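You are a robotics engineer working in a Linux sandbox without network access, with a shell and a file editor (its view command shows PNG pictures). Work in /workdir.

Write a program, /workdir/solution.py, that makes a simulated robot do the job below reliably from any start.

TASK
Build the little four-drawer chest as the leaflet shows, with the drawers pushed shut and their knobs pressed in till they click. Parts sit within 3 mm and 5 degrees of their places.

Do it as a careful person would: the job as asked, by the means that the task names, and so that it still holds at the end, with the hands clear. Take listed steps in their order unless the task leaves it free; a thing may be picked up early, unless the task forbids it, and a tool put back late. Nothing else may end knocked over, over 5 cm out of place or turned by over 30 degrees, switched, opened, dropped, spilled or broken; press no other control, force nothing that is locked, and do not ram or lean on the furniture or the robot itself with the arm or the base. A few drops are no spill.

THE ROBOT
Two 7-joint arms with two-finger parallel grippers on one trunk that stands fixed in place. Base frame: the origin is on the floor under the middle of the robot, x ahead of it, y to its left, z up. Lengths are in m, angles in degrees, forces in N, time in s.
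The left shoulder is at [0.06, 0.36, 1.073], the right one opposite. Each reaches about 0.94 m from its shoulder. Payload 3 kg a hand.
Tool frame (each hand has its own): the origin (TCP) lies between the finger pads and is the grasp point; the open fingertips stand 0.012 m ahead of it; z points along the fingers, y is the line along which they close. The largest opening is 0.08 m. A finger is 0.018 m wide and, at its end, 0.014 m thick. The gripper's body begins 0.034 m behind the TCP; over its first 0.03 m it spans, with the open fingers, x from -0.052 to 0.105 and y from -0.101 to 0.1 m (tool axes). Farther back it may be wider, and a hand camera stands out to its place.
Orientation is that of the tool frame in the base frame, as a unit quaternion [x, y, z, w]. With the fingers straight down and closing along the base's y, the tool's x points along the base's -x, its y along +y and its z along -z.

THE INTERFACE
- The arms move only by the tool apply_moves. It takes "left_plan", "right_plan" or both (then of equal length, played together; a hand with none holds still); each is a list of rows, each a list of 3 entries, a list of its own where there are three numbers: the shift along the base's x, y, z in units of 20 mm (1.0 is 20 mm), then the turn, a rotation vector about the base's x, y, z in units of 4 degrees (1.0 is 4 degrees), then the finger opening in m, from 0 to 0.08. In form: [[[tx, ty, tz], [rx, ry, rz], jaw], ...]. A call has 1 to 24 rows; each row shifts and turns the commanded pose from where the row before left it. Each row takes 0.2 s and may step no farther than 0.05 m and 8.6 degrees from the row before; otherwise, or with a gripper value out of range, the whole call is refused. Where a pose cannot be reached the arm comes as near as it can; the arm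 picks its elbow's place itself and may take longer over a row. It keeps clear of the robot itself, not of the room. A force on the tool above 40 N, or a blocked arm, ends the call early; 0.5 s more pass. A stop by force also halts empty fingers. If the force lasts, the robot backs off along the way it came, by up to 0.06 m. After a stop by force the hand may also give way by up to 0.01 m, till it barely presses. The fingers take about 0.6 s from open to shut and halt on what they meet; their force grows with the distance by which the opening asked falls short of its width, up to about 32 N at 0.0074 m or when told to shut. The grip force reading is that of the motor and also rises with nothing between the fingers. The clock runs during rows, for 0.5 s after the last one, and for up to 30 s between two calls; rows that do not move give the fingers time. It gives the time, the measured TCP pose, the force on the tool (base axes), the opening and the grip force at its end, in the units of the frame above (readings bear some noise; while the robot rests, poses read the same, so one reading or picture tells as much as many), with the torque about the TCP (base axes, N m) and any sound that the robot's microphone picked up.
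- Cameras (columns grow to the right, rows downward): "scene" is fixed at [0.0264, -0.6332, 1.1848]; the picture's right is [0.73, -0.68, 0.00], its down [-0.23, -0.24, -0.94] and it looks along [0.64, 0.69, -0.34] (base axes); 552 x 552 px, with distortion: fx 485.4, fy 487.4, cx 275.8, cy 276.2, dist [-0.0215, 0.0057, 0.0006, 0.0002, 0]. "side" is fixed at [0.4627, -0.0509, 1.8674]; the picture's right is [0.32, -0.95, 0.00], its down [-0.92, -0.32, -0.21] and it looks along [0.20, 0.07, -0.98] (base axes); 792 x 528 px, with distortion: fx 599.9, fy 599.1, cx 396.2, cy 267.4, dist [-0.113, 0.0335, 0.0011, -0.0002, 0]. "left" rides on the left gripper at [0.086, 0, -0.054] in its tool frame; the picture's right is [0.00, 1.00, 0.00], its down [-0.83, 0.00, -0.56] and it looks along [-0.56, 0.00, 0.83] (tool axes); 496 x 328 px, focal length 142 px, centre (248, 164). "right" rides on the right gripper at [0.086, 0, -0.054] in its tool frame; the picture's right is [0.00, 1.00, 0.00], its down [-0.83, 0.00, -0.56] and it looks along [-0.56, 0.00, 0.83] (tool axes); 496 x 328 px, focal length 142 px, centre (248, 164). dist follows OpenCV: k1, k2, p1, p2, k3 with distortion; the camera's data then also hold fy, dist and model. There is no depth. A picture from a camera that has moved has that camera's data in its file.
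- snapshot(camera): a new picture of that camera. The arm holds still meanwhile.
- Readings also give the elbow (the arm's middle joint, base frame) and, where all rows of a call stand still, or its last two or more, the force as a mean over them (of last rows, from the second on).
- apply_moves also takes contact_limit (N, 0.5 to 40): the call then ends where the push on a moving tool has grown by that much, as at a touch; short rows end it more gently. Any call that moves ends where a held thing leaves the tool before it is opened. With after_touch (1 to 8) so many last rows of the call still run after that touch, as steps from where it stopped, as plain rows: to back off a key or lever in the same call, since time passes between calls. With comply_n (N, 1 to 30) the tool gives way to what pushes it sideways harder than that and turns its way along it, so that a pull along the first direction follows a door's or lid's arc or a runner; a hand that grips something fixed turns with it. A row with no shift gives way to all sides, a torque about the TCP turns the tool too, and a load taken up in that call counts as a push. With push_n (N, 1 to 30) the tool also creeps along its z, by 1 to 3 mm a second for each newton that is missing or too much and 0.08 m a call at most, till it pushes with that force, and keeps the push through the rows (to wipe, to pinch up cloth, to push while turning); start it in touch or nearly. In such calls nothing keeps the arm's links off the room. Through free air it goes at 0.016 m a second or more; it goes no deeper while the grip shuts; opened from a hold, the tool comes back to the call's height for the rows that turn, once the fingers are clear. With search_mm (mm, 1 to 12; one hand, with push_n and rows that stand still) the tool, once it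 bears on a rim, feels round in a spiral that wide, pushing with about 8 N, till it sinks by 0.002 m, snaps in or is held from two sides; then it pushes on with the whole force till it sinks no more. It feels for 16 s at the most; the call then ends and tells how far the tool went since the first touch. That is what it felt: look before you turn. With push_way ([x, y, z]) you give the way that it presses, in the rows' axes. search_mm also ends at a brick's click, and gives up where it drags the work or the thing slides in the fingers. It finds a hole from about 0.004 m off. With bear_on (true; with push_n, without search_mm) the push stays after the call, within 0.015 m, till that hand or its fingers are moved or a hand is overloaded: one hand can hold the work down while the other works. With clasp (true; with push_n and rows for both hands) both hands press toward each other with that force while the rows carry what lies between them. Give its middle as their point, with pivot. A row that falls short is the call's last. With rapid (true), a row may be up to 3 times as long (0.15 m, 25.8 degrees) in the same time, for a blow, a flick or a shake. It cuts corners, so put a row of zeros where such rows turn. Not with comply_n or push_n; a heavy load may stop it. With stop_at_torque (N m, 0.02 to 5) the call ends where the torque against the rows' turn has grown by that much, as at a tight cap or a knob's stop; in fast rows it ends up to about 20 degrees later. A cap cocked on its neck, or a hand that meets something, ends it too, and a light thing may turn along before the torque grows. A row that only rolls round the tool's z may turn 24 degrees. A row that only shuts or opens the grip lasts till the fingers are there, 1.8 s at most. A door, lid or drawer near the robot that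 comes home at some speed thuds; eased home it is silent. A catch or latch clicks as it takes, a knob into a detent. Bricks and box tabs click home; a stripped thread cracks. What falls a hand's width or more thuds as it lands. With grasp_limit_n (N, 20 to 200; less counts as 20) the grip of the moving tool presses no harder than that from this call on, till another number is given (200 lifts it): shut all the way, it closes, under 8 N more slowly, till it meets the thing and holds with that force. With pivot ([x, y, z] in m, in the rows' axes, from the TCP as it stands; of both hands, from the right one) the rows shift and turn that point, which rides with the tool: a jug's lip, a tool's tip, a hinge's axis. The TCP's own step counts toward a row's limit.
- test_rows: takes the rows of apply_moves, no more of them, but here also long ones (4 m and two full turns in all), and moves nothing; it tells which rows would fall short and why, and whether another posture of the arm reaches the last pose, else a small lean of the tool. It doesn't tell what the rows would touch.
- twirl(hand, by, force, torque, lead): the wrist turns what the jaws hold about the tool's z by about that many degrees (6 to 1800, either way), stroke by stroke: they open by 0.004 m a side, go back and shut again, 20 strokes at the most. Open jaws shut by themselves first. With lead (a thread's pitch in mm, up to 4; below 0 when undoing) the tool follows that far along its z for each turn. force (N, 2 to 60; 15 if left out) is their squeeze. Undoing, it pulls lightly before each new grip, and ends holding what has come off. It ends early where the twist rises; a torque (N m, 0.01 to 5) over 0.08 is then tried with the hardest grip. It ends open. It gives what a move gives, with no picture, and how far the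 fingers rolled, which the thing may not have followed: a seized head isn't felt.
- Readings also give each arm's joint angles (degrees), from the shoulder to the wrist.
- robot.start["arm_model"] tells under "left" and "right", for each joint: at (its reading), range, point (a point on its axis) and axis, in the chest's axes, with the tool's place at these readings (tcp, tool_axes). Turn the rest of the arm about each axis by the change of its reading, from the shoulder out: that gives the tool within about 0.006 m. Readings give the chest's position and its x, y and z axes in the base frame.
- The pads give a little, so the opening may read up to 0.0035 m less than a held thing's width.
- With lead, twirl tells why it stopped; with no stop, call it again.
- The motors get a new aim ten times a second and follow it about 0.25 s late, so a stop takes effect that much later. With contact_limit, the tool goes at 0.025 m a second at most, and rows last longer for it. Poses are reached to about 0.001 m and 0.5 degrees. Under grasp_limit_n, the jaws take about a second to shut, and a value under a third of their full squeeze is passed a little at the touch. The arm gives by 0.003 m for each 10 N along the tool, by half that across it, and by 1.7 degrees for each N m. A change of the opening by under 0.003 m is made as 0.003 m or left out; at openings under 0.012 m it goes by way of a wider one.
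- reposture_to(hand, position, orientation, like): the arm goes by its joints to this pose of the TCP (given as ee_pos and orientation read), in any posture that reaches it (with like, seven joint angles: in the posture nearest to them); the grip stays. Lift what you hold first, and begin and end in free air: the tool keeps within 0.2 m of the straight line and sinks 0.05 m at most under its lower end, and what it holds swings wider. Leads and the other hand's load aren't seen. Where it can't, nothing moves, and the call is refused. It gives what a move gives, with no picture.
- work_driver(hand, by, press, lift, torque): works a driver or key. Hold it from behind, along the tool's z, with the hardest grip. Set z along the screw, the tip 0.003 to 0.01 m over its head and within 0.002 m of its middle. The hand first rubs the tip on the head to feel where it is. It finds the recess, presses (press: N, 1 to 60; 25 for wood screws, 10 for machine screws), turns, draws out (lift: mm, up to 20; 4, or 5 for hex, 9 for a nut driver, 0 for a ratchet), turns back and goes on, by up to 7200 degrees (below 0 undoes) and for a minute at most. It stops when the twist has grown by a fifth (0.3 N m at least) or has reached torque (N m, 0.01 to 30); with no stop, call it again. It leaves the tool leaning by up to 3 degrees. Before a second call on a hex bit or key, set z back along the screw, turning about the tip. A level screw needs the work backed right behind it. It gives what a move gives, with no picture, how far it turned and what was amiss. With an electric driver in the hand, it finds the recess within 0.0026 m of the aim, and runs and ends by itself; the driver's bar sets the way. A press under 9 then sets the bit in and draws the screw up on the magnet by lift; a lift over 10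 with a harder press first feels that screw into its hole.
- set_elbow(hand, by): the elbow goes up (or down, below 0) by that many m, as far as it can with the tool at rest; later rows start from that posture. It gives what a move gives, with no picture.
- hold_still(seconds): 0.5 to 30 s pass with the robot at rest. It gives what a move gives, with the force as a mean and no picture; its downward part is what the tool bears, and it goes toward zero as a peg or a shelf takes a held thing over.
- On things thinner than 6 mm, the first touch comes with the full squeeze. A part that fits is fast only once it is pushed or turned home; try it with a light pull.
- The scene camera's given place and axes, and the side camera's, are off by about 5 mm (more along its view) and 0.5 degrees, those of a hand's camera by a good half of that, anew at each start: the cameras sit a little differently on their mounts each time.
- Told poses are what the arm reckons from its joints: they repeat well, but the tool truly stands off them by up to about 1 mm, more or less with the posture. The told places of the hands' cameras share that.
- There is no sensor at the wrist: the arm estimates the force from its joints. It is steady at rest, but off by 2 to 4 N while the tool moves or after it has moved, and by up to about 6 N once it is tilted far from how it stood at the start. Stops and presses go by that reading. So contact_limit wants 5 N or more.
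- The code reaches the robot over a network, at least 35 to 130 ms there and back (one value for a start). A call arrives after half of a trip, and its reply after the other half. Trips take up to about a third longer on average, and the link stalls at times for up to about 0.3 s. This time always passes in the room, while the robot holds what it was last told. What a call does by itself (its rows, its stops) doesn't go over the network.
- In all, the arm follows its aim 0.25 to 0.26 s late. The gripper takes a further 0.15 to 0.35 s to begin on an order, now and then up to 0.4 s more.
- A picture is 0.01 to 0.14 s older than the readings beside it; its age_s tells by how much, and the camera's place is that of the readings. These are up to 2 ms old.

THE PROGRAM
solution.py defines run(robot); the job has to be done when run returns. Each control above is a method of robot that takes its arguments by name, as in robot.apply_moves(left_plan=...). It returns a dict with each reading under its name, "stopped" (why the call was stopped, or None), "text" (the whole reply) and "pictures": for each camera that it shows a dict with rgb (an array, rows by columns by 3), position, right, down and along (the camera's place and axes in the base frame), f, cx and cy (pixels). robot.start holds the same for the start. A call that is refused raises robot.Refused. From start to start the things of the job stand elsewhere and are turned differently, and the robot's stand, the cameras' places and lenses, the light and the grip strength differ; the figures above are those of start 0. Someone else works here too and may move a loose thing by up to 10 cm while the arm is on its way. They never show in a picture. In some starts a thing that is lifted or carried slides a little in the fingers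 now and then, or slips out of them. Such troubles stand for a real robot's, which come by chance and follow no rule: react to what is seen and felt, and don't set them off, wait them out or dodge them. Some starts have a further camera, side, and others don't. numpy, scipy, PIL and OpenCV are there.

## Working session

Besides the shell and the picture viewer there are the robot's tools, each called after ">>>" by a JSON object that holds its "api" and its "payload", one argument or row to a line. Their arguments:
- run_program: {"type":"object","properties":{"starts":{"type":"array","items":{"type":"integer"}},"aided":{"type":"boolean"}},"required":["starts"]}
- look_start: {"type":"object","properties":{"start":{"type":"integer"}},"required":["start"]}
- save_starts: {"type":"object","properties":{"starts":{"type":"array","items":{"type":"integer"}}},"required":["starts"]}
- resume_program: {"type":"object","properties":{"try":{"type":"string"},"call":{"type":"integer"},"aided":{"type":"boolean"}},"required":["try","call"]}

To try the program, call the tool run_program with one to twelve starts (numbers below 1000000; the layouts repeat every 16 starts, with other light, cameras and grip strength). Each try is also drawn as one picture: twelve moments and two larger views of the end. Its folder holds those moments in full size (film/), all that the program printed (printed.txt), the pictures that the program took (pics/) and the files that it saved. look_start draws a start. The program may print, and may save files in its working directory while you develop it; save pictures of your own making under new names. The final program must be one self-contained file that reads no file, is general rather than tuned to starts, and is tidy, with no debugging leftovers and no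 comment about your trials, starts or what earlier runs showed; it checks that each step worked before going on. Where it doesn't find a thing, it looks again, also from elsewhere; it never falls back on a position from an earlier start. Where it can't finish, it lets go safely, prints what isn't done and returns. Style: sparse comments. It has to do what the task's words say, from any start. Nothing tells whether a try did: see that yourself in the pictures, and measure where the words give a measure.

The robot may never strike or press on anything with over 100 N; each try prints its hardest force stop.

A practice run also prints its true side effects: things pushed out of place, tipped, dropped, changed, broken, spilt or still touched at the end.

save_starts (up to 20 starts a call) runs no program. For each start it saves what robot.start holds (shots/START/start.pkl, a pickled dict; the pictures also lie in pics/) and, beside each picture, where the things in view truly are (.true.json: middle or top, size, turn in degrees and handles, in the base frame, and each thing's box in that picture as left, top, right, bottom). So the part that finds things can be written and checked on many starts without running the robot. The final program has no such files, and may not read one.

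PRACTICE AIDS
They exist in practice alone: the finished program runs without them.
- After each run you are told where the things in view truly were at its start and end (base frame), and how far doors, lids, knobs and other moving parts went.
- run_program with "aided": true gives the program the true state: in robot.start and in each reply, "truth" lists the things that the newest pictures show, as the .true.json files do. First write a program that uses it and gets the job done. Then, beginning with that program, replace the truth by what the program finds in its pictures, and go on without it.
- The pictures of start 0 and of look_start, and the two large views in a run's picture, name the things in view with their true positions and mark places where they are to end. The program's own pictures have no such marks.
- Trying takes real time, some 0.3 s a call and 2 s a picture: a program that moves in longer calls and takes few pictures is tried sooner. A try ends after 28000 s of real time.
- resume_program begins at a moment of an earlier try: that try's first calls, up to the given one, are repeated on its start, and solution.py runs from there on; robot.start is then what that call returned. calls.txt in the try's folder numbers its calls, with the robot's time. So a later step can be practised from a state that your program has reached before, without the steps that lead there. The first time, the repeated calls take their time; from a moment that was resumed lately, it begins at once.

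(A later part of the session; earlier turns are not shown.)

```bash
cd /workdir && cat src/k_job.py
```

```text
# ---------------------------------------------------------------- the job

DRAWER_WAY = [mm(0, -128, 6), mm(0, -106, 0.75), mm(0, -40, 0.75)]
KNOB_WAY = [KNOB_SEAT @ mm(0, -45, 0), KNOB_SEAT]
HOLD_SPOTS = [(x, 42, 132) for x in (0, -30, 30)] + [(x, y, 132) for y in (42, 28, 14) for x in (-71, 71)]
DRAWER_PUSH = tool_at((0, -0.0615, 0.026), 90, FRONT_TILT, True)


def either_way(seat):
    return [seat, seat @ turn("z", 180)]


# Leaning fingertips set into a slot of the plinth, by which it can be slid and turned.
WEDGES = [Grip(on_tips(mm(x, y, 22) @ turn("z", heading) @ tool_at((-0.0045, 0, -0.004), 0, 22, flip)), jaw, 0)
          for x, y, jaw in [(0, -3.5, 0.055)] + [(x, y, jaw) for y, jaw in ((3, 0.06), (-18, 0.03), (24, 0.03))
                                                 for x in (-PITCH, PITCH)]
          for flip in (False, True) for heading in (0, 180)]
# A finger's corner hooked into an end of the middle slot: it reaches farther, but only draws the plinth along.
HOOKS = [Grip(on_tips(mm(0, y, 19) @ turn("z", heading) @ mm(5, -3.75 * side, 0) @ turn("x", 18 * side)
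                      @ tool_at((0, 0, 0), 0, tilt, flip), 0.07), 0.07, 0)
         for y, heading in ((-50.25, 90), (43.25, -90)) for tilt, flip in ((28, False), (36, True)) for side in (1, -1)]


class Job(Handler):
    def __init__(self, robot):
        super().__init__(robot)
        self.station = None

    # ---- where the chest is built

    def front_poses(self, chest):
        """Where the tool has to be for the drawers and knobs of a chest with this pose."""
        return [chest @ seat @ X @ grip.pose for seat in DRAWER_SEATS
                for way, grip in ((DRAWER_WAY, DRAWER_GRIPS[0]), (KNOB_WAY, KNOB_GRIPS[0])) for X in way]

    def holds(self, arm, chest):
        """Options for bearing on the top with shut fingers, out of the way of the hand that works at the front."""
        things = [hand_at(T, 0.06) for T in self.front_poses(chest)[8:]]
        carcass = Thing("chest", self.world.carcass, chest)
        tilts, headings, rolls = range(0, 76, 15), range(0, 360, 30), (0, 180, 90, 270)
        for tilt, spot, heading, roll in itertools.product(tilts, HOLD_SPOTS, headings, rolls):
            T = on_tips(chest @ mm(*spot) @ tool_at((0, 0, 0), heading, tilt) @ turn("z", roll))
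            poses = [raised(T, 0.05), T]
            if (in_range(arm, poses) and clear(poses[::-1], 0, things, 0.012)
                    and clear([raised(T, 0.004)], 0, [carcass])):
                yield arm, poses, None

    def worth(self, chest):
        """In how many ways, up to five, the chest could be held there; 0 if it could not be built there."""
        world, back = self.world, self.world.panels[3]
        arm, front = self.nearest_arms(world.board.pose)[0], self.front_poses(chest)
        fixed = [world.bench, world.rack, world.board]
        if any(touch(PLINTH, raised(chest, 0.008), t.shape, t.pose, 0.006) for t in fixed):
            return 0
        if not (clear(front, 0.06, fixed + world.knobs + world.drawers, 0.002) and self.postures(arm, front)):
            return 0
        backs = ([back.pose @ grip.pose, raised(chest @ S @ grip.pose, 0.12), chest @ S @ grip.pose]
                 for grip in BACK_GRIPS for S in either_way(back.seat))
        if not any(self.postures(hand, poses) for poses in backs for hand in self.arms):
            return 0
        holds = (1 for _, poses, _ in self.holds(arm.other, chest) if self.postures(arm.other, poses))
        return sum(itertools.islice(holds, 5))

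    def choose_station(self):
        best = 0
        for yaw, x, aside in itertools.product((0, 20, -20, 50, -50), (0.135, 0.115, 0.1, 0.085), (0.025, 0.012, 0)):
            y, to_rack = self.world.gap_middle(x)
            station = self.world.bench.pose @ flat(x, y + to_rack * aside, 0, yaw) @ FACING
            if best < 5 and (worth := self.worth(station)) > best:
                best, self.station = worth, station
        if not best:
            raise Trouble("no place to build the chest at")

    # ---- step 1: the plinth

    def plinth_path(self):
        world, start = self.world, self.world.chest.pose
        things = world.obstacles(world.chest, world.bench, world.leaflet, *world.dowels)
        spots = [move(world.bench.pose, (x, world.gap_middle(x)[0] + dy, 0))
                 for x in (0.16, 0.135, 0.19, 0.11, 0.22) for dy in (0, 0.008, -0.008)]
        ways = [[]] + [[frame(p, start[:3, :3]), frame(p, self.station[:3, :3])] for p in spots]
        for margin, way in itertools.product((0.012, 0.005, 0.001), ways):
            path = sampled([start, *way, self.station], 0.01, 5)
            midway = [T for T in path
                      if all(np.dot(apart(T, end), (1, 0.002)) > 2 * margin for end in (start, self.station))]
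            if not any(touch(PLINTH, T, t.shape, t.pose, margin) for T in midway for t in things):
                return path
        raise Trouble("no room to slide the plinth")

    def clear_dowels(self, path):
        """Stands dowels aside that are in the plinth's way or would be shut in; returns one that stays in its way."""
        world = self.world
        for dowel in world.dowels:
            others, walls = world.obstacles(world.chest, *world.panels), Thing("chest", world.walls, self.station)
            takes = ([backed(T, 0.06), T, raised(T, 0.11)] for T in (dowel.pose @ grip.pose for grip in DOWEL_GRIPS))
            in_way = any(touch(PLINTH, T, DOWEL, dowel.pose, 0.01) for T in path)
            if in_way or not any(clear(poses, 0.024, others) and clear(sampled(poses, 0.02, 9), 0.024, [walls], 0.005)
                                 and any(self.postures(arm, poses) for arm in self.arms) for poses in takes):
                if not self.relocate(dowel, world.free_places(dowel, [dowel.pose], path[::2])) and in_way:
                    return dowel

    def path_away(self, dowel):
        """A short slide of the plinth that gives the fingers room at a dowel."""
        start, things = self.world.chest.pose, self.world.obstacles(self.world.chest, self.world.bench)
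        ends = [shifted(start, move(turn("z", heading), (0.03, 0, 0))) for heading in range(0, 360, 30)]
        for end in sorted(ends, key=lambda T: -PLINTH.distance(move(inv(T), dowel.pose[:3, 3]))):
            path = sampled([start, end], 0.005, 5)
            if not any(touch(PLINTH, T, t.shape, t.pose, MM) for T in path[1:] for t in things):
                return path
        raise Trouble("a dowel is in the plinth's way")

    def strokes(self, path):
        """Options for sliding the plinth along the path, or along as much of it as may be."""
        legs = [(WEDGES, path[:max(2, int(share * len(path)))]) for share in (1, 0.7, 0.45, 0.25)]
        for length in (0.075, 0.035):
            leg = [frame(T[:3, 3], path[0][:3, :3]) for T in path if apart(path[0], T)[0] < length]
            way = unit(move(inv(path[0]), leg[-1][:3, 3]))
            legs.append(([hook for hook in HOOKS if np.sign(hook.pose[1, 3]) * way[1] > 0.6], leg))
        for wedge, leg in ((wedge, leg) for wedges, leg in legs for wedge in wedges):
            poses = [T @ wedge.pose for T in leg]
            before, after = [raised(poses[0], 0.06), raised(poses[0], 0.03)], [poses[-1], raised(poses[-1], 0.04)]
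            for arm in self.nearest_arms(poses[0], poses[-1]):
                things = self.obstacles(arm, self.world.chest)
                if in_range(arm, poses) and clear(before + poses[::2] + after, wedge.jaw, things, 0.004):
                    yield arm, before[1:] + poses[:-1:max(4, len(poses) // 10)] + after, (wedge, leg)

    def bring_plinth(self):
        chest = self.world.chest
        for _ in range(10):
            off, angle = apart(chest.pose, self.station)
            if off < 0.006 and angle < 3:
                self.station = chest.pose
                self.clear_dowels([chest.pose])
                return
            path = self.plinth_path()
            if dowel := self.clear_dowels(path):
                path = self.path_away(dowel)
            option = self.choose(self.strokes(path))
            if not option:
                raise Trouble("no way to slide the plinth")
            arm, _, (wedge, leg) = option
            arm.jaw = wedge.jaw
            self.travel(arm, raised(chest.pose @ wedge.pose, 0.06))
            for height in (0.02, 0.008):
                view = arm.look()
                self.sight(view, chest)
                if self.world.slot_contrast([view]) < -0.05:
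                    chest.pose = chest.pose @ turn("z", 180)
                if np.any(np.greater(apart(chest.pose, path[0]), (0.008, 6))):
                    raise Trouble("the plinth is not as it was")
                arm.go(raised(chest.pose @ wedge.pose, height), pace=0.02)
            arm.feel(-UP * 0.012)
            if arm.pose[2, 3] > (chest.pose @ wedge.pose)[2, 3] + 0.006:
                raise Trouble("the fingertips missed the plinth's slot", chest)
            arm.press(-UP, 8, 3)
            poses = [T @ wedge.pose for T in sampled([chest.pose] + leg[1:], 0.005, 3)]
            steps = [between(A, B) * [1, 1, 0, 0, 0, 1] for A, B in zip(poses, poses[1:])]
            arm.play(steps, push_n=8, push_way=[0, 0, -1])
            slid = arm.pose @ inv(wedge.pose)
            chest.pose = flat(*slid[:2, 3], self.world.level, yaw_of(slid))
            arm.shift(UP * 0.05)
            self.sight(arm.look(), chest)
        raise Trouble("the plinth does not get to its place")

    # ---- steps 2 to 6: the carcass

    def fit_from_above(self, part, choices, depth, insert, lean=np.eye(4), aside=0):
        """Fits the part by the first of the choices (grip, seat) that the arms can manage."""
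        chest = self.world.chest
        ways = [(grip, [S @ frame((aside, 0, depth + 0.018)), raised(S @ lean, 0.004), S]) for grip, S in choices]
        taken = self.fetch(option for grip, way in ways for option in self.carries([part], [grip], chest, way))
        if not taken and not upright(part.pose):
            taken = self.hand_over(part, ways)
        if not taken:
            raise Trouble(f"no way to fit the {part.name}", part)
        arm, (above, _, seat) = taken
        self.travel(arm, self.tool_for(arm, chest.pose @ above))
        self.lower(arm, seat, depth, insert)

    def fit_panel(self, panel):
        """It comes down over the plinth's flat face, not over the edges of its slot."""
        seat = self.world.chest.pose @ panel.seat
        side = np.sign(move(inv(seat), self.nearest_arms(panel.pose, seat)[0].chain.shoulder)[0])
        corner = np.array([side * 6 * MM, panel.shape.low[1], 0])
        insert = functools.partial(self.into_slot, corner=corner, ways=itertools.cycle(SLOT_WAYS))
        self.fit_from_above(panel, itertools.product(PANEL_GRIPS + END_GRIPS, [panel.seat]), 0.008, insert,
                            leaning(corner, 7, 5), 0.022 if panel.shape is LEFT_SIDE else -0.022)

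    def fit_back(self, back):
        self.fit_from_above(back, itertools.product(BACK_GRIPS, either_way(back.seat)), 0.096, self.into_grooves)

    def fetch_dowel(self, seat):
        """The camera had best look along the panel: then a dowel that misses its hole cannot pass beside it."""
        world = self.world
        loose = [dowel for dowel in world.dowels if not dowel.fitted]
        ways = [(grip, [raised(S, 0.032), raised(S, 0.009)]) for heading in (90, 60, 120, 30, 150, 0)
                for grip in DOWEL_GRIPS for S in either_way(seat @ turn("z", heading - yaw_of(grip.pose)))]
        for _ in range(3):
            taken = self.fetch(option for grip, way in ways for option in self.carries(loose, [grip], world.chest, way))
            if taken:
                return taken
            if not any(self.relocate(dowel, world.free_places(dowel, [dowel.pose])) for dowel in loose):
                break
        raise Trouble("no way to take a dowel", min(loose, key=lambda dowel: dowel.match))

    def fit_dowel(self, seat):
        chest, hole = self.world.chest, Part("hole", DOWEL_HOLE, seat)
        arm, (above, _) = self.fetch_dowel(seat)
        turned = frame(R=above[:3, :3])
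        self.travel(arm, self.tool_for(arm, chest.pose @ above))
        for _ in range(3):
            self.align(arm, hole, raised(turned, 0.024))
            if self.into_hole(arm, hole.pose @ turned, 0.014):
                return self.leave_seated(arm, seat, hole.pose, True)
            arm.shift(UP * 0.024, 0.006)
        raise Trouble("the dowel does not go into its hole", chest)

    def fit_top(self):
        top = self.world.top
        self.fit_from_above(top, itertools.product(TOP_GRIPS, either_way(top.seat)), 0.016, self.onto_dowels)

    # ---- steps 7 and 8: drawers and knobs

    def steady_chest(self):
        if self.steadying:
            return self.renew_hold()
        chest = self.world.chest
        option = self.choose(self.holds(self.nearest_arms(self.world.board.pose)[1], chest.pose))
        if not option:
            raise Trouble("no way to hold the chest")
        arm, (above, T), _ = option
        arm.jaw = 0
        self.travel(arm, above)
        if self.sight(arm.look(), chest, enough=0.35) > 0.008:
            raise Trouble("the chest has been moved")
        arm.go(raised(T, 0.008), pace=0.02)
        arm.feel(-UP * 0.014)
        arm.press(-UP, 26, bear_on=True)
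        self.steadying = arm

    def renew_hold(self):
        """An overload of either arm ends the push."""
        if self.steadying.force[2] < 12:
            self.steadying.press(-UP, 26, bear_on=True)

    def fetch_from_board(self, parts, grips, ref, way):
        """Picks up a drawer or knob for the front. One that is out of the wrist's reach is first set down nearer."""
        loose, homes = [part for part in parts if not part.fitted], [part.holder.pose @ part.home for part in parts]

        def handy(part, place):
            here, part.pose = part.pose, place
            good = (apart(here, place)[0] > 0.005 and self.world.vacant(part, raised(place, 2 * MM), 0)
                    and any(self.postures(arm, poses) for arm, poses, _ in self.carries([part], grips, ref, way)))
            part.pose = here
            return good

        for _ in range(3):
            self.steady_chest()
            taken = self.fetch(self.carries(loose, grips, ref, way))
            if taken:
                return taken[0]
            self.leave_chest()
            if not any(self.relocate(part, (T for T in homes if handy(part, T))) for part in loose):
                break
        raise Trouble(f"no way to take a {parts[0].name}", min(loose, key=lambda part: part.match))

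    def fit_drawer(self, seat):
        world, chest = self.world, self.world.chest
        arm = self.fetch_from_board(world.drawers, DRAWER_GRIPS, chest, [seat @ X for X in DRAWER_WAY])
        drawer = arm.held
        self.travel(arm, self.tool_for(arm, chest.pose @ seat @ DRAWER_WAY[0]))
        for _ in range(4):
            self.renew_hold()
            self.align(arm, chest, seat @ DRAWER_WAY[1], seat @ DRAWER_WAY[0])
            inward, goal = chest.pose[:3, 1], chest.pose @ seat @ mm(0, 0, 0.75)
            if self.enter(arm, goal, inward, 0.093, 0.007):
                arm.feel(inward * (self.short(arm, goal, inward) - 0.04), 10)
            if self.short(arm, goal, inward) < 0.046:
                self.release(arm, -inward * 0.035)
                return world.attach(drawer, seat)
            arm.shift(inward * (self.short(arm, goal, inward) - 0.112), 0.006)
        raise Trouble("the drawer does not go into its opening")

    def shut(self, seat):
        """Pushes a drawer home with the shut fingertips."""
        self.steady_chest()
        arm, chest = self.steadying.other, self.world.chest
        inward, home = chest.pose[:3, 1], chest.pose @ seat @ DRAWER_PUSH
        arm.grip(0)
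        if not self.choose([(arm, [shifted(home, -inward * 0.055), shifted(home, -inward * 0.003)], None)]):
            raise Trouble("no way to shut the drawer")
        self.travel(arm, shifted(home, -inward * 0.055))
        for limit in (7, 14, 22):
            arm.feel(inward * (between(arm.pose, home)[:3] @ inward + 0.004), limit)
            stop = arm.pose
            if between(stop, home)[:3] @ inward < 1.5 * MM:
                break
        arm.shift(-inward * 0.05)
        self.sight(arm.look(), chest, 0.4)
        if between(stop, chest.pose @ seat @ DRAWER_PUSH)[:3] @ inward > 5 * MM:
            raise Trouble("the drawer is not shut")

    def fit_knob(self, drawer):
        chest = self.world.chest
        arm = self.fetch_from_board(self.world.knobs, KNOB_GRIPS, drawer, KNOB_WAY)
        knob, clicks = arm.held, arm.clicks
        self.travel(arm, self.tool_for(arm, drawer.pose @ KNOB_WAY[0]))
        for higher in (0, 3.5):  # no picture shows if it has slid down in the fingers
            self.renew_hold()
            self.align(arm, drawer, KNOB_SEAT @ mm(0, -38, higher))
            inward, goal = chest.pose[:3, 1], drawer.pose @ KNOB_SEAT @ mm(0, 0, higher)
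            if not self.advance(arm, shifted(goal, -inward * 0.01)):
                self.advance(arm, shifted(goal, inward * 0.004))
            if arm.clicks == clicks and self.short(arm, goal, inward) > 2.6 * MM:
                arm.press(inward, 9, 2, search_mm=4)
            for force in (12, 17, 23):
                if arm.clicks == clicks and self.short(arm, goal, inward) < 3.5 * MM:
                    arm.press(inward, force, 6)
            if arm.clicks > clicks:
                self.release(arm, -inward * 0.045)
                return self.world.attach(knob, drawer.seat @ KNOB_SEAT)
            arm.shift(inward * (self.short(arm, goal, inward) - 0.05), 0.008)
        raise Trouble("the knob does not click in")

    # ---- the whole

    def attempt(self, step, *arguments):
        """Does a step, and again after a trouble, unless its part has been fitted by then."""
        lost, troubles, fitted = [], [], self.world.fitted
        while True:
            try:
                self.recover(lost, len(troubles) > 1)
                if fitted == self.world.fitted:
                    step(*arguments)
                return
            except Trouble as trouble:
                print("trouble:", trouble)
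                troubles.append(str(trouble))
                if len(troubles) > 9 or troubles.count(troubles[-1]) > 3:
                    raise
                if trouble.missing and trouble.missing not in lost:
                    lost.append(trouble.missing)

    def recover(self, lost, afresh):
        for arm in self.arms:
            self.let_go(arm)
        if lost or afresh:
            self.leave_chest()
        while lost:
            self.search(lost[-1])
            lost.pop()

    def build(self):
        world = self.world
        self.attempt(self.find_bench)
        self.attempt(self.survey)
        self.choose_station()
        self.attempt(self.bring_plinth)
        for panel in world.panels:
            self.attempt(self.fit_back if panel.shape is BACK else self.fit_panel, panel)
        for seat in DOWEL_SEATS:
            self.attempt(self.fit_dowel, seat)
        self.attempt(self.fit_top)
        for seat in DRAWER_SEATS:
            self.attempt(self.fit_drawer, seat)
            self.attempt(self.shut, seat)
        for drawer in sorted(world.drawers, key=lambda drawer: drawer.seat[2, 3]):
            self.attempt(self.fit_knob, drawer)

    def withdraw(self):
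        """Lets go of everything and takes the hands clear."""
        for step, arm in itertools.product((self.let_go, self.retire), self.arms):
            try:
                self.leave_chest()
                step(arm)
            except Trouble as trouble:
                print("trouble:", trouble)


def run(robot):
    job = Job(robot)
    try:
        job.build()
    except Trouble as trouble:
        print("Not finished:", trouble, "- not fitted:", ", ".join(p.name for p in job.world.parts[1:] if not p.fitted))
    job.withdraw()
```

```bash
cd /workdir && cat src/i_seer.py src/c_parts.py
```

```text
# ---------------------------------------------------------------- looking

# Places of the hand over the bench: x, y, z, heading, tilt.
SURVEY = [(0.14, 0.27, 0.21, 0, 0), (0.17, 0.20, 0.21, -70, 0), (0.17, 0.30, 0.21, 70, 0), (0.22, 0.25, 0.21, 0, 20),
          (0.13, 0.03, 0.21, 0, 0), (0.20, 0.00, 0.19, -50, 15), (0.20, -0.02, 0.19, 50, 15),
          (0.17, -0.20, 0.17, 0, 0), (0.20, -0.19, 0.17, 70, 0), (0.23, -0.30, 0.17, 0, 15),
          (0.20, -0.34, 0.17, -70, 0)]
STANDING = sigmas(1.5, 1.5, 0.5, 0, 0, 1.5)


class Seer(Mover):
    def __init__(self, robot):
        super().__init__(robot)
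        pictures = robot.start["pictures"]
        self.first_views = [View(pictures[arm.hand], arm.eye, arm.width, arm.other.pose) for arm in self.arms]

    def views_from(self, places):
        views = []
        for x, y, z, heading, tilt in places:
            poses = [self.world.bench.pose @ tool_at((x, y, z + dz), heading, tilt) for dz in (0, 0.05, 0.1)]
            option = self.choose((arm, [T], None) for T in poses for arm in self.nearest_arms(T)
                                 if arm is not self.steadying and not arm.held
                                 and clear([T], OPEN, self.obstacles(arm), 0.015))
            if option:
                arm, (T,), _ = option
                self.try_travel(arm, T, OPEN)
                views.append(arm.look())
        return views

    def calibrate(self, views):
        for arm in self.arms:
            calibrate_on_fingers(arm.eye, self.first_views + views)

    def find_bench(self):
        views, level = list(self.first_views), min(arm.chain.shoulder[2] for arm in self.arms) - 0.29
        self.calibrate([])
        for bearing in (0, -45, 45):
            mat = find_mat(views, level)
            self.world.bench.pose = turn("z", bearing) @ frame((0.5, 0, level)) if mat is None else mat
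            views += self.views_from([(0, -0.1, 0.25, 0, 0), (0.13, 0.1, 0.25, 0, 0)])
            mat = find_mat(views, level)
            if mat is not None:
                self.world.bench.pose = find_mat(views, bench_height(views, mat))
                return
        raise Trouble("the work mat was not found")

    def survey(self):
        world, views = self.world, []
        for offset in ((0, 0, 0, 0, 0), (-0.04, 0.05, 0.02, 0, 0), (0, -0.06, 0, -20, 0)):
            views += self.views_from(np.add(SURVEY, offset))
            self.calibrate(views)
            if world.find_fixtures(views):
                break
        else:
            raise Trouble("rack and board were not found")
        for part in world.take_stock(views, [arm.eye for arm in self.arms]):
            self.search(part)

    def views_round(self, part, headings):
        x, y, _ = move(inv(self.world.bench.pose) @ part.pose, part.shape.middle)
        return self.views_from([(np.clip(x, 0.05, 0.22), y, 0.16, heading, 10) for heading in headings])

    def search(self, part):
        """Looks for a part round the place where it was last known, then all over the bench."""
        last = part.pose
        views = [] if last is None else self.views_round(part, (-60, 0, 60))
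        for places in ([], SURVEY, np.add(SURVEY, (-0.03, 0.06, -0.04, 20, 0)))[not views:]:
            views += self.views_from(places)
            found = self.world.find(views, part)
            if found and not upright(part.pose):
                views += self.views_round(part, (80, 25, -25, -80))
                part.pose = last
                found = self.world.find(views, part)
            if found:
                return self.world.follow_chest()
            part.pose = last
        raise Trouble(f"the {part.name} was not found")

    def sight(self, view, thing, enough=GOOD, earlier=()):
        """Refines the pose of a thing that stands on something; returns by how much it was off."""
        before, spin = thing.pose, 0 if thing.shape in (DOWEL, KNOB) else 0.03 / thing.shape.radius
        sizes = [7] if thing.shape is DOWEL else [7, 25]
        spreads = [sigmas(size, size, 0, 0, 0, min(size * spin, 17)) for size in sizes]
        if refine([view, *earlier], thing, STANDING, spreads, self.world.scene) < enough:
            thing.pose = before
            raise Trouble(f"the {thing.name} is not where it was", thing)
        if thing.shape is DOWEL:
            thing.pose = before
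        self.world.follow_chest()
        return np.linalg.norm(thing.pose[:3, 3] - before[:3, 3])

    def side_views(self, arm, part):
        """A view of the part under the hand with the wrist rolled aside, if there is room for that."""
        here, things, middle = arm.aim, self.obstacles(arm), move(part.pose, [part.shape.middle])
        for height, angle in itertools.product((0, 0.03), (80, -80, 45, -45)):
            way = [raised(here, height), raised(here, height) @ turn("z", angle)]
            camera = move(way[1], arm.eye.pose[:3, 3])
            hidden = any(t.shape.hides(move(inv(t.pose), camera), move(inv(t.pose), middle))[0]
                         for t in things if t is not part)
            if not hidden and clear(sampled(way, 0.015, 9), arm.jaw, things, 0.005) and arm.can_follow(*way):
                arm.go(*way)
                view = arm.look()
                arm.go(way[0], here)
                return [view]
        return []

    def sight_dowel(self, arm, dowel, here):
        """One view hardly tells how far away a dowel stands: the hand comes down to here for more."""
        views, before = [arm.look()], dowel.pose
        arm.go(here, pace=0.02)
        views += [arm.look(), *self.side_views(arm, dowel)]
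        if refine(views, dowel, sigmas(2, 2, 2, 0, 0, 0), [sigmas(5, 5, 2, 0, 0, 0)], self.world.scene) < GOOD:
            dowel.pose = before
            raise Trouble("the dowel is not where it was", dowel)
        dowel.pose = frame((*dowel.pose[:2, 3], before[2, 3]), before[:3, :3])

    def back_has_shifted(self, arm):
        """Its own hand sees the held back edge on; the other hand's camera tells if it has slid or swung."""
        arm.other.grip(0)
        back, view, scene = arm.held, arm.other.look(), self.world.scene + [hand_at(arm.pose, arm.width)]
        view.crowd, view.eye = 0, copy.copy(view.eye)
        fit([view], {view.eye: sigmas(2, 2, 2, 0, 0, 0), self.world.chest: sigmas(0, 0, 0, 0, 0, 0)}, scene)
        near, free, wide = (hinged(sigmas(s, 0, s, 0, a, 0), back.gripped) for s, a in ((1.2, 0.8), (3, 2), (10, 12)))
        unmoved = best_fit([view], back, [back.gripped], near, scene)
        match = best_fit([view], back, guesses([view], back, wide, scene, 4, 8000), free, scene)
        off, angle = apart(back.pose @ frame(BACK.middle), back.gripped @ frame(BACK.middle))
        moved = match > max(unmoved + 0.1, 0.55) and (off > 3 * MM or angle > 4)
        back.pose = back.gripped = back.pose if moved else back.gripped
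        return moved

    def sight_held(self, view, part):
        """Measures how the part lies between the fingers, where it may have slid or swung."""
        near = hinged(sigmas(1.2, 0.3, 1.2, 0.3, 0.8, 0.3), part.gripped)
        wide = [hinged(sigmas(x, 0, z, 0, swing, 0), part.gripped) for x, z, swing in ((2, 2, 7), (9, 9, 2))]
        if part.shape is DOWEL:  # dowel and knob are too small for the picture to tell how far away they are
            near, wide = sigmas(0.3, 0.7, 0.2, 0, 0, 0), []
        elif part.shape is KNOB:
            near, *wide = (sigmas(x, y, 0, 0, 0, 0, part.pose[:3, :3]) for x, y in ((0.3, 1), (0, 6)))
        part.pose = part.gripped
        if refine([view], part, near, wide * (part.shape is not BACK), self.world.scene) < 0.4:
            part.pose = part.gripped
        elif apart(part.pose, part.gripped)[0] > 2.5 * MM:
            part.gripped = part.pose

# Parts in their own axes: x to the right as seen from the chest's front, y to the back, z up from the foot.
PITCH = 67.3
SLOT_WALLS = [(6.25, PITCH - 6.25, -50.25, 56.25, 14, 22), (PITCH + 6.25, 92, -50.25, 56.25, 14, 22)]
PLINTH = Shape([(-92, 92, -72, 72, 0, 14), (-92, 92, -72, -50.25, 14, 22), (-92, 92, 56.25, 72, 14, 22),
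                (-6.25, 6.25, 43.25, 56.25, 14, 22)] + SLOT_WALLS + mirrored(SLOT_WALLS))
SIDE_BOXES = [(-6, 6, -53, 41, 0, 104), (-6, 1, 41, 47.6, 0, 104), (-6, 6, 47.6, 53, 0, 104), (6, 12, -50, 40, 54, 59)]
LEFT_SIDE = Shape(SIDE_BOXES, holes=[(2, (0, -3, 104), 4.25)])
RIGHT_SIDE = Shape(mirrored(SIDE_BOXES), holes=[(2, (0, -3, 104), 4.25)])
MIDDLE = Shape([(-6, 6, -46.5, 46.5, 0, 104), (-12, 12, -43.5, 46.5, 54, 59)])
BACK = Shape([(-65.5, 65.5, -3, 3, 0, 95.5)])
DOWEL = Shape(rods=[(2, (0, 0, 15), 4, 13.9), (2, (0, 0, 15), 2.9, 15)])
DOWEL_LYING = mm(-15, 0, 4) @ turn("y", 90)
DOWEL_HOLE = Shape(holes=[(2, (0, 0, 14.1), 4.25)], wires=[((x, -35, 14.1), (x, 35, 14.1)) for x in (-6, 6)])
TOP = Shape([(-86, 86, -60, 60, 0, 14)], rods=[(0, (0, 0, 31), 7, 39)],
            holes=[(2, (-PITCH, 0, 14), 4.25), (2, (PITCH, 0, 14), 4.25)])
DRAWER_WALL = [(22.5, 27, -37.5, 46.5, 0, 43.5)]
DRAWER = Shape([(-27, 27, -46.5, -37.5, 0, 43.5), (-22.5, 22.5, 42, 46.5, 0, 40.5), (-22.5, 22.5, -37.5, 42, 0, 4)]
               + DRAWER_WALL + mirrored(DRAWER_WALL), holes=[(1, (0, -46.5, 22), 3)])
KNOB = Shape(rods=[(1, (0, -6.7, 0), 9, 6), (1, (0, 2.3, 0), 5, 3), (1, (0, 9, 0), 3, 3.7)])
KNOB_CORE = np.mgrid[-5:6:2.5, -11:3:2.5, 0:1].reshape(3, -1).T * MM

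RAILS = [(x + a, x + b, -123, -44, 9, 21) for x in (-99, -34, 31.5) for a, b in ((-12, -6.5), (6.5, 12))]
RACK = Shape([(-144, 145, -155, 155, 0, 9), (94, 130, 30, 130, 9, 21), (98, 103, -115, -25, 9, 35.5),
              (109.6, 114.6, -115, -25, 9, 35.5)] + RAILS, step=4)
BOARD = Shape([(-138, 138, -123.5, 123.5, 0, 9)], step=4)
BENCH = Shape([(-25, 600, -650, 650, -40, 0)], step=8)
COLUMNS = (-109.5, -36.5, 36.5, 109.5)
```

```bash
cd /workdir && cat h5.py && cat xr.py && cat src/a_base.py | sed -n 12,77p && grep -n "def sigmas" -A 12 src/*.py && grep -n "def hinged" -A 8 src/*.py && grep -n "^def refine" -A 18 src/*.py && grep -n "^def locate" -A 8 src/*.py
```

```text
# test only: the fingers open while a panel comes down over the plinth
_tr=Mover.travel; _DROPPED=[]; _RNG=np.random.default_rng(int(_E['t']*10))
def _tr2(self,arm,T):
    p=arm.held
    if p in self.world.panels[:3] and p not in _DROPPED:
        way=self.route(arm,T)
        if way and way[-2][2,3]>T[2,3]+0.04:
            _DROPPED.append(p); last=arm.steps(way,0.03); k=len(last)-int(_RNG.integers(4,8))
            rows=[arm.row(s) for s in last[:k+3]]
            for r in rows[k:]: r[2]=0.016
            while rows: arm.call('apply_moves',**{arm.hand+'_plan':rows[:len(rows)%24 or 24]}) if len(rows)>24 else arm.state.update(self.robot.apply_moves(**{arm.hand+'_plan':rows})); rows=rows[len(rows)%24 or 24:]
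            arm.aim=arm.pose; arm.held=None; p.pose,p.hand=arm.pose@p.pose,None; arm.jaw=0.016
            v=arm.look(); t=[t for t in v.truth or [] if t['name']==p.name]
            print('DROP',p.name[:4],len(last)-k,np.round(1e3*move(inv(self.world.chest.pose),t[0]['centre'])) if t else None,t and t[0]['tilt'])
            raise Trouble('dropped the '+p.name,p)
    _tr(self,arm,T)
Mover.travel=_tr2
"""xr.py RUN K [hooks.py] [last]: builds a solution that resumes at step K of RUN; prints the call number"""
import sys,glob,pickle,os,numpy as np
d=sorted(glob.glob('/workdir/runs/%s*'%sys.argv[1]))[0]; E=[]
with open(d+'/checks.pkl','rb') as f:
    while 1:
        try: E.append(pickle.load(f))
        except EOFError: break
calls=[(int(l.split()[0]),float(l.split()[1])) for l in open(d+'/calls.txt') if l.split() and l.split()[0].isdigit() and 'test_rows' not in l and 'snapshot' not in l]
call=lambda e:max(n for n,t in calls if t<=e['t']+0.06)
if len(sys.argv)<3: print(' '.join('%d:%s@%d'%(e['k'],e['name'],call(e)) for e in E)); sys.exit()
e=next(e for e in E if e['k']==int(sys.argv[2])); last=int(sys.argv[4]) if len(sys.argv)>4 else 99
s=open('x0.py').read()+'''
_E=pickle.loads(%r); _SKIP[0]=_E['k']-1
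_J2=Job.__init__
class _Done(Exception): pass
def _j2(self,r):
    r.start.setdefault('pictures',{})
    for h in HANDS:
        if h not in r.start['pictures']: r.start['pictures'][h]=r.snapshot(camera=h)['pictures'][h]
    _J2(self,r); W=self.world; e=_E
    W.rack.pose,W.board.pose,W.bench.pose=e['rack'],e['board'],e['bench']; W.leaflet.shape=Shape(e['leaflet'][0].reshape(-1,6)/MM,step=12); W.leaflet.pose=e['leaflet'][1]
    for p,(pose,hand,fitted,seat),more in zip(W.parts,e['parts'],e['more']):
        if fitted: W.attach(p,seat)
        p.pose,p.hand=pose,hand; p.origin,p.colours,p.match,p.count=more
    self.station=e['station']
    for a,jaw,X in zip(self.arms,e['jaws'],e['eyes']):
        a.jaw=jaw; a.eye.pose=X
        if e['steadying']==a.hand: self.steadying=a
Job.__init__=_j2
Job.choose_station=lambda self:None
_att0=Job.attempt
def _att2(self,step,*a):
    if _K[0]>=%d: raise SystemError('done')
    _att0(self,step,*a)
Job.attempt=_att2
'''%(pickle.dumps(e),last)
if len(sys.argv)>3 and sys.argv[3]!='-': s+=open(sys.argv[3]).read()
open('/tmp/exp.py','w').write(s); os.system('python3 build.py /tmp/exp.py'); print(d.split('/')[-1],'call',call(e),e['name'])
from scipy.spatial.transform import Rotation

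MM = 0.001
UP = np.array([0.0, 0.0, 1.0])
HANDS = ("left", "right")


# ---------------------------------------------------------------- frames

def frame(p=(0, 0, 0), R=None):
    T = np.eye(4)
    T[:3, 3] = p
    if R is not None:
        T[:3, :3] = R
    return T


def mm(x, y, z):
    return frame(np.array([x, y, z]) * MM)


def turn(axis, degrees):
    return frame(R=Rotation.from_euler(axis, degrees, degrees=True).as_matrix())


def inv(T):
    return frame(-T[:3, :3].T @ T[:3, 3], T[:3, :3].T)


def move(T, points):
    return np.asarray(points) @ T[:3, :3].T + T[:3, 3]


def shifted(T, d):
    return frame(d) @ T


def nudged(T, step):
    """T shifted by step[:3] and turned about its own origin by step[3:], in its parent's axes."""
    return frame(T[:3, 3] + step[:3], Rotation.from_rotvec(step[3:]).as_matrix() @ T[:3, :3])


def between(A, B):
    return np.r_[B[:3, 3] - A[:3, 3], Rotation.from_matrix(B[:3, :3] @ A[:3, :3].T).as_rotvec()]


def apart(A, B):
    d = between(A, B)
    return np.linalg.norm(d[:3]), np.degrees(np.linalg.norm(d[3:]))


def yaw_of(T):
    return np.degrees(np.arctan2(T[1, 0], T[0, 0]))


def upright(T):
    return T[2, 2] > 0.997


def flat(x, y, z, yaw):
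    return frame((x, y, z)) @ turn("z", yaw)


def unit(v):
    return v / np.maximum(np.linalg.norm(v, axis=-1, keepdims=True), 1e-12)

src/d_vision.py:144:def sigmas(x, y, z, rx, ry, rz, axes=np.eye(3)):
src/d_vision.py-145-    """How unsure a pose is, in mm and degrees along and about the axes; as a matrix that makes steps of unit noise."""
src/d_vision.py-146-    return linalg.block_diag(axes, axes) * np.maximum(np.r_[np.array([x, y, z]) * MM, np.radians([rx, ry, rz])], 1e-6)
src/d_vision.py-147-
src/d_vision.py-148-
src/d_vision.py-149-def hinged(spread, T):
src/d_vision.py-150-    """The spread of a pose T that turns about its parent's origin instead of its own."""
src/d_vision.py-151-    return np.vstack([spread[:3] + np.cross(spread[3:].T, T[:3, 3]).T, spread[3:]])
src/d_vision.py-152-
src/d_vision.py-153-
src/d_vision.py-154-ON_BENCH = sigmas(20, 20, 0, 0, 0, 10)
src/d_vision.py-155-
src/d_vision.py-156-
src/d_vision.py:149:def hinged(spread, T):
src/d_vision.py-150-    """The spread of a pose T that turns about its parent's origin instead of its own."""
src/d_vision.py-151-    return np.vstack([spread[:3] + np.cross(spread[3:].T, T[:3, 3]).T, spread[3:]])
src/d_vision.py-152-
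src/d_vision.py-153-
src/d_vision.py-154-ON_BENCH = sigmas(20, 20, 0, 0, 0, 10)
src/d_vision.py-155-
src/d_vision.py-156-
src/d_vision.py-157-def fit(views, free, scene=(), reaches=(3, 2, 1.2)):
src/d_vision.py:251:def refine(views, thing, near, spreads, scene):
src/d_vision.py-252-    """Fits the thing where it is thought to be; a pose within one of the spreads has to match clearly better."""
src/d_vision.py-253-    before = thing.pose
src/d_vision.py-254-    outcomes = [(best_fit(views, thing, [before], near, scene), 0, thing.pose)]
src/d_vision.py-255-    for spread in spreads:
src/d_vision.py-256-        if max(match for match, *_ in outcomes) < 0.85:
src/d_vision.py-257-            thing.pose = before
src/d_vision.py-258-            starts = guesses(views, thing, spread, scene)
src/d_vision.py-259-            outcomes.append((best_fit(views, thing, starts, near, scene), 0.05 + 0.05 * len(outcomes), thing.pose))
src/d_vision.py-260-    thing.match, _, thing.pose = max(outcomes, key=lambda o: o[0] - o[1])
src/d_vision.py-261-    return thing.match
src/d_vision.py-262-
src/d_vision.py-263-
src/d_vision.py-264-def calibrate_on_fingers(eye, views):
src/d_vision.py-265-    """Sets the camera's place on its hand from where the open fingers show in its pictures."""
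src/d_vision.py-266-    bare = [copy.copy(view) for view in views if view.eye is eye]
src/d_vision.py-267-    for view in bare:
src/d_vision.py-268-        view.fingers = view.fingers[:0]
src/d_vision.py-269-    wires = [np.add(line, (0, bare[0].jaw / 2 / MM, 0)) * (1, side, 1) for line in FINGER_LINES for side in (-1, 1)]
src/d_vision.py:247:def locate(views, thing, spread, scene=(), count=3):
src/d_vision.py-248-    return best_fit(views, thing, guesses(views, thing, spread, scene, count), spread / 2, scene)
src/d_vision.py-249-
src/d_vision.py-250-
src/d_vision.py-251-def refine(views, thing, near, spreads, scene):
src/d_vision.py-252-    """Fits the thing where it is thought to be; a pose within one of the spreads has to match clearly better."""
src/d_vision.py-253-    before = thing.pose
src/d_vision.py-254-    outcomes = [(best_fit(views, thing, [before], near, scene), 0, thing.pose)]
src/d_vision.py-255-    for spread in spreads:
```

```bash
cd /workdir && cat src/h_mover.py
```

```text
# ---------------------------------------------------------------- moving among the things

REST_POSTURE = np.radians([0, -6, 0, 130, 0, 55, 0])
HAND_BODY = [(-24, 24, -105, 105, -106, -33), (-55, -20, -19, 19, -83, -39), (20, 90, -15, 15, -101, -60),
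             (74, 96, -14, 14, -62, -45), (80, 107, -14, 14, -80, -57), (-48, 48, -48, 48, -230, -106)]


@functools.lru_cache(None)
def hand_shape(jaw_mm):
    j = jaw_mm / 2
    finger = [(-9, 9, j, j + 14.5, -6, 12.4), (-10.5, 10.5, j + 2, j + 20, -14, -6), (-11, 11, j + 6, j + 26, -36, -14)]
    return Shape(finger + [(a, b, -d, -c, e, f) for a, b, c, d, e, f in finger] + HAND_BODY, step=4)


def hand_at(T, jaw):
    return Thing("hand", hand_shape(round(jaw / MM)), T)


def clear(poses, jaw, things, margin=MM, held=None):
    """Whether the hand, and what it holds, keeps off the things at all these poses."""
    movers = [hand_at(np.eye(4), jaw)] + [held] * bool(held)
    return not any(touch(m.shape, T @ m.pose, t.shape, t.pose, margin) for T in poses for m in movers for t in things)


def stretch(arm, T):
    """How far the wrist is from the shoulder with the tool at T."""
    return np.linalg.norm(move(T, (0, 0, -0.21)) - arm.chain.shoulder)


def in_range(arm, poses):
    return all(stretch(arm, T) < 0.81 for T in poses)


class Mover:
    """Picks arms, postures and routes. An option is (arm, the tool poses it has to follow, a note for the caller)."""

    def __init__(self, robot):
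        self.robot, self.world = robot, World()
        self.arms = make_arms(robot, self.world.bench)
        self.steadying = None

    def obstacles(self, arm, *but):
        other = arm.other
        return self.world.obstacles(*but) + [hand_at(other.pose, other.jaw)] * (other is self.steadying)

    def nearest_arms(self, *poses):
        return sorted(self.arms, key=lambda arm: max(np.linalg.norm(T[:3, 3] - arm.chain.shoulder) for T in poses))

    def home(self, arm):
        heading, (x, y, _) = yaw_of(self.world.bench.pose), arm.chain.shoulder
        return flat(x, y, self.world.level + 0.33, heading) @ tool_at((0.35, 0, 0.02), 0)

    def aloft(self, arm, T):
        """A pose over T that has room for a change of posture: high, off the leaflet and not too near the shoulder."""
        bench = self.world.bench.pose
        x, y, _ = move(inv(bench), T[:3, 3])
        if arm.other is self.steadying:
            y = (y + move(inv(bench), self.home(arm)[:3, 3])[1]) / 2
        poses = [frame(move(bench, (x, y, 0.32)), T[:3, :3]) for x in np.arange(min(x, 0.1), 0.2, 0.02)]
        return next((pose for pose in poses if stretch(arm, pose) > 0.27), poses[-1])

    def routes(self, arm, B):
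        """Ways to B that keep clear of things: across at the level of either end, or as little above it as may be."""
        A, things, jaw = arm.pose, self.obstacles(arm), max(arm.jaw, arm.width)
        d, levels = between(A, B), sorted((A[2, 3], B[2, 3]), reverse=True)
        inward, along = self.world.bench.pose[:3, :2].T
        bends = [inward * (inward @ d[:3]), along * (along @ d[:3]), d[:3] / 2 - 0.08 * inward]
        halves = [np.r_[bend, d[3:] / 2] for bend in bends]
        if apart(A, B)[1] > 170:
            halves += [np.r_[bend, d[3:] / 2 - np.pi * unit(d[3:])] for bend in [d[:3] / 2] + bends]
        for margin, low in itertools.product((0.011, 0.002, 0), levels[:1 + int(abs(d[2]) > 0.03)]):
            vias = [[]] + [[nudged(A, half)] for half in halves]
            for z in np.arange(low, max(low + 0.01, self.world.level + 0.42), 0.012):
                if not vias or z > low + 0.01 and not clear([at_height(A, z), at_height(B, z)], jaw, things, 0):
                    break
                blocked = []
                for via in vias:
                    legs = [at_height(T, z) for T in [A, *via, B]]
                    checked = [A] * int(z < A[2, 3]) + legs + [B] * int(z < B[2, 3])
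                    if clear(sampled(checked, 0.015, 8), jaw, things, margin, arm.held):
                        yield legs + [B]
                    else:
                        blocked.append(via)
                vias = blocked

    def route(self, arm, B, may_strain=True):
        """A way to B that the arm can follow, if possible with ease."""
        strained = []
        for way in self.routes(arm, B):
            if self.ease(arm, [arm.pose] + way, arm.joints[None])[0] <= 0:
                strained.append(way)
            elif arm.can_follow(*way):
                return way
        return next((way for way in strained if may_strain and arm.can_follow(*way)), None)

    def try_travel(self, arm, T, jaw=None, may_strain=True):
        way = self.route(arm, T, may_strain)
        if way:
            arm.go(*way, pace=0.03 if arm.held else 0.045, jaw=jaw)
        off, angle = apart(arm.pose, T)
        return off < 0.006 and angle < 3

    def travel(self, arm, T):
        if not (self.try_travel(arm, T) or self.try_travel(arm, T)):
            raise Trouble(f"the {arm.hand} hand did not get to its place")

    def retire(self, arm):
        home = self.home(arm)
        if arm is not self.steadying and apart(arm.pose, home)[0] > 0.03:
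            arm.raise_elbow()
            if not self.try_travel(arm, home, may_strain=False) and not arm.held:
                self.reposture(arm, home, REST_POSTURE)

    def leave_chest(self):
        if self.steadying:
            arm, self.steadying = self.steadying, None
            arm.shift(UP * 0.04, 0.008)
            self.retire(arm)

    def swing_up(self, arm):
        """Lifts the hand by turning the whole arm about its shoulder, which no limit of the wrist can hinder."""
        shoulder, way = arm.chain.shoulder, [arm.pose]
        axis = unit(np.cross(arm.pose[:3, 3] - shoulder, UP))
        step = frame(shoulder, Rotation.from_rotvec(0.06 * axis).as_matrix()) @ frame(-shoulder)
        while way[-1][2, 3] < self.world.level + 0.26 and len(way) < 20:
            way.append(step @ way[-1])
        if clear(way, arm.width, self.obstacles(arm), 0.005) and arm.can_follow(*way):
            return not arm.go(*way)["stopped"]

    def reposture(self, arm, T, like):
        here, home = arm.pose, self.home(arm)[:3, 3]
        places = (home, (home + here[:3, 3]) / 2 + 0.07 * UP)
        starts = [self.aloft(arm, here)] + [frame(p, here[:3, :3]) for p in places]
        try:
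            if any(self.try_travel(arm, start, may_strain=False) for start in starts) or self.swing_up(arm):
                leeway = arm.leeway(np.linspace(arm.joints, like, 9))
                return leeway.min() >= min(0, leeway[0]) and bool(arm.reposture(T, like))
        except Trouble:
            return False

    def ease(self, arm, poses, q):
        """For each posture at the first pose: its least margin, in degrees, while it follows the poses."""
        things = self.world.obstacles(self.world.leaflet)
        worst = np.full(len(q), 25.0)
        for T in sampled(poses, 0.08, 20)[1:] or poses:
            alive = worst > 0
            if not alive.any():
                break
            q = q.copy()
            q[alive], reached, joints = arm.chain.solve(T, q[alive], 5)
            forearm = np.linspace(joints[:, 3], joints[:, 5], 4, axis=1)
            room = np.min([t.shape.distance(move(inv(t.pose), forearm)) for t in things], (0, 2)) - 0.07
            elbow = np.min([joints[:, 3, 2] - arm.chain.shoulder[2] + 0.06, 0.115 - arm.chain.swing(joints),
                            arm.leeway(q[alive]) - 0.01], 0)
            twist = 75 - np.degrees(np.abs(q[alive, 2]))
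            margins = [worst[alive], arm.chain.margin(q[alive]), twist, room * 500, elbow * 200]
            worst[alive] = np.min(margins, 0) * reached
        return worst

    def postures(self, arm, poses):
        """Postures at the first pose from which the arm can follow the poses, the easiest first."""
        if not in_range(arm, poses):
            return []
        seeds = np.random.default_rng(0).uniform(*arm.chain.limits.T, (32, 7)) * (0.3, 0.5, 0.2, 1, 1, 0.8, 1)
        seeds[:, 0] += np.arctan2(*(poses[0][:2, 3] - arm.chain.shoulder[:2])[::-1])
        q, reached, _ = arm.chain.solve(poses[0], seeds, 30)
        q = q[reached & (np.abs(q[:, 2]) < 1.2)]
        ease = self.ease(arm, poses[:1] + poses, q)
        kept = []
        for i in np.argsort(10 * np.abs(q[:, 2]) + 2 * np.abs(q[:, 4]) - ease):
            if ease[i] > 3 and all(np.abs(q[i] - other).max() > 0.5 for other in kept):
                kept.append(q[i])
        return kept

    def can_do(self, arm, poses):
        way = self.route(arm, poses[0])
        onward = poses[1:2] if arm.other.held else poses[1:]  # a hand that hands something over is gone by then
        return way is not None and arm.can_follow(*way, *onward)

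    def choose(self, options):
        """The first option that its arm can follow, after a change of posture if need be; None if there is none."""
        later = []
        for arm in set(self.arms) - {self.steadying}:
            arm.raise_elbow()
        for option in options:
            arm, poses, _ = option
            if not in_range(arm, poses):
                continue
            levels = (max(arm.pose[2, 3], self.world.level + 0.18), poses[0][2, 3] + 0.03)
            ways = ([arm.pose, at_height(arm.pose, z), at_height(poses[0], z)] + poses for z in levels)
            if any(self.ease(arm, way, arm.joints[None])[0] > 3 for way in ways):
                self.retire(arm.other)
                if self.can_do(arm, poses):
                    return option
            later.append(option)
            if len(later) % 6 == 0 and (option := self.choose_posture(later[-6:])):
                return option
        return self.choose_posture(later[len(later) // 6 * 6:])

    def choose_posture(self, options):
        for option in options:
            arm, poses, _ = option
            high = self.aloft(arm, poses[0])
            for q in [] if arm.held else self.postures(arm, [high] + poses)[:2]:
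                self.retire(arm.other)
                if self.reposture(arm, high, q) and self.can_do(arm, poses):
                    return option
```

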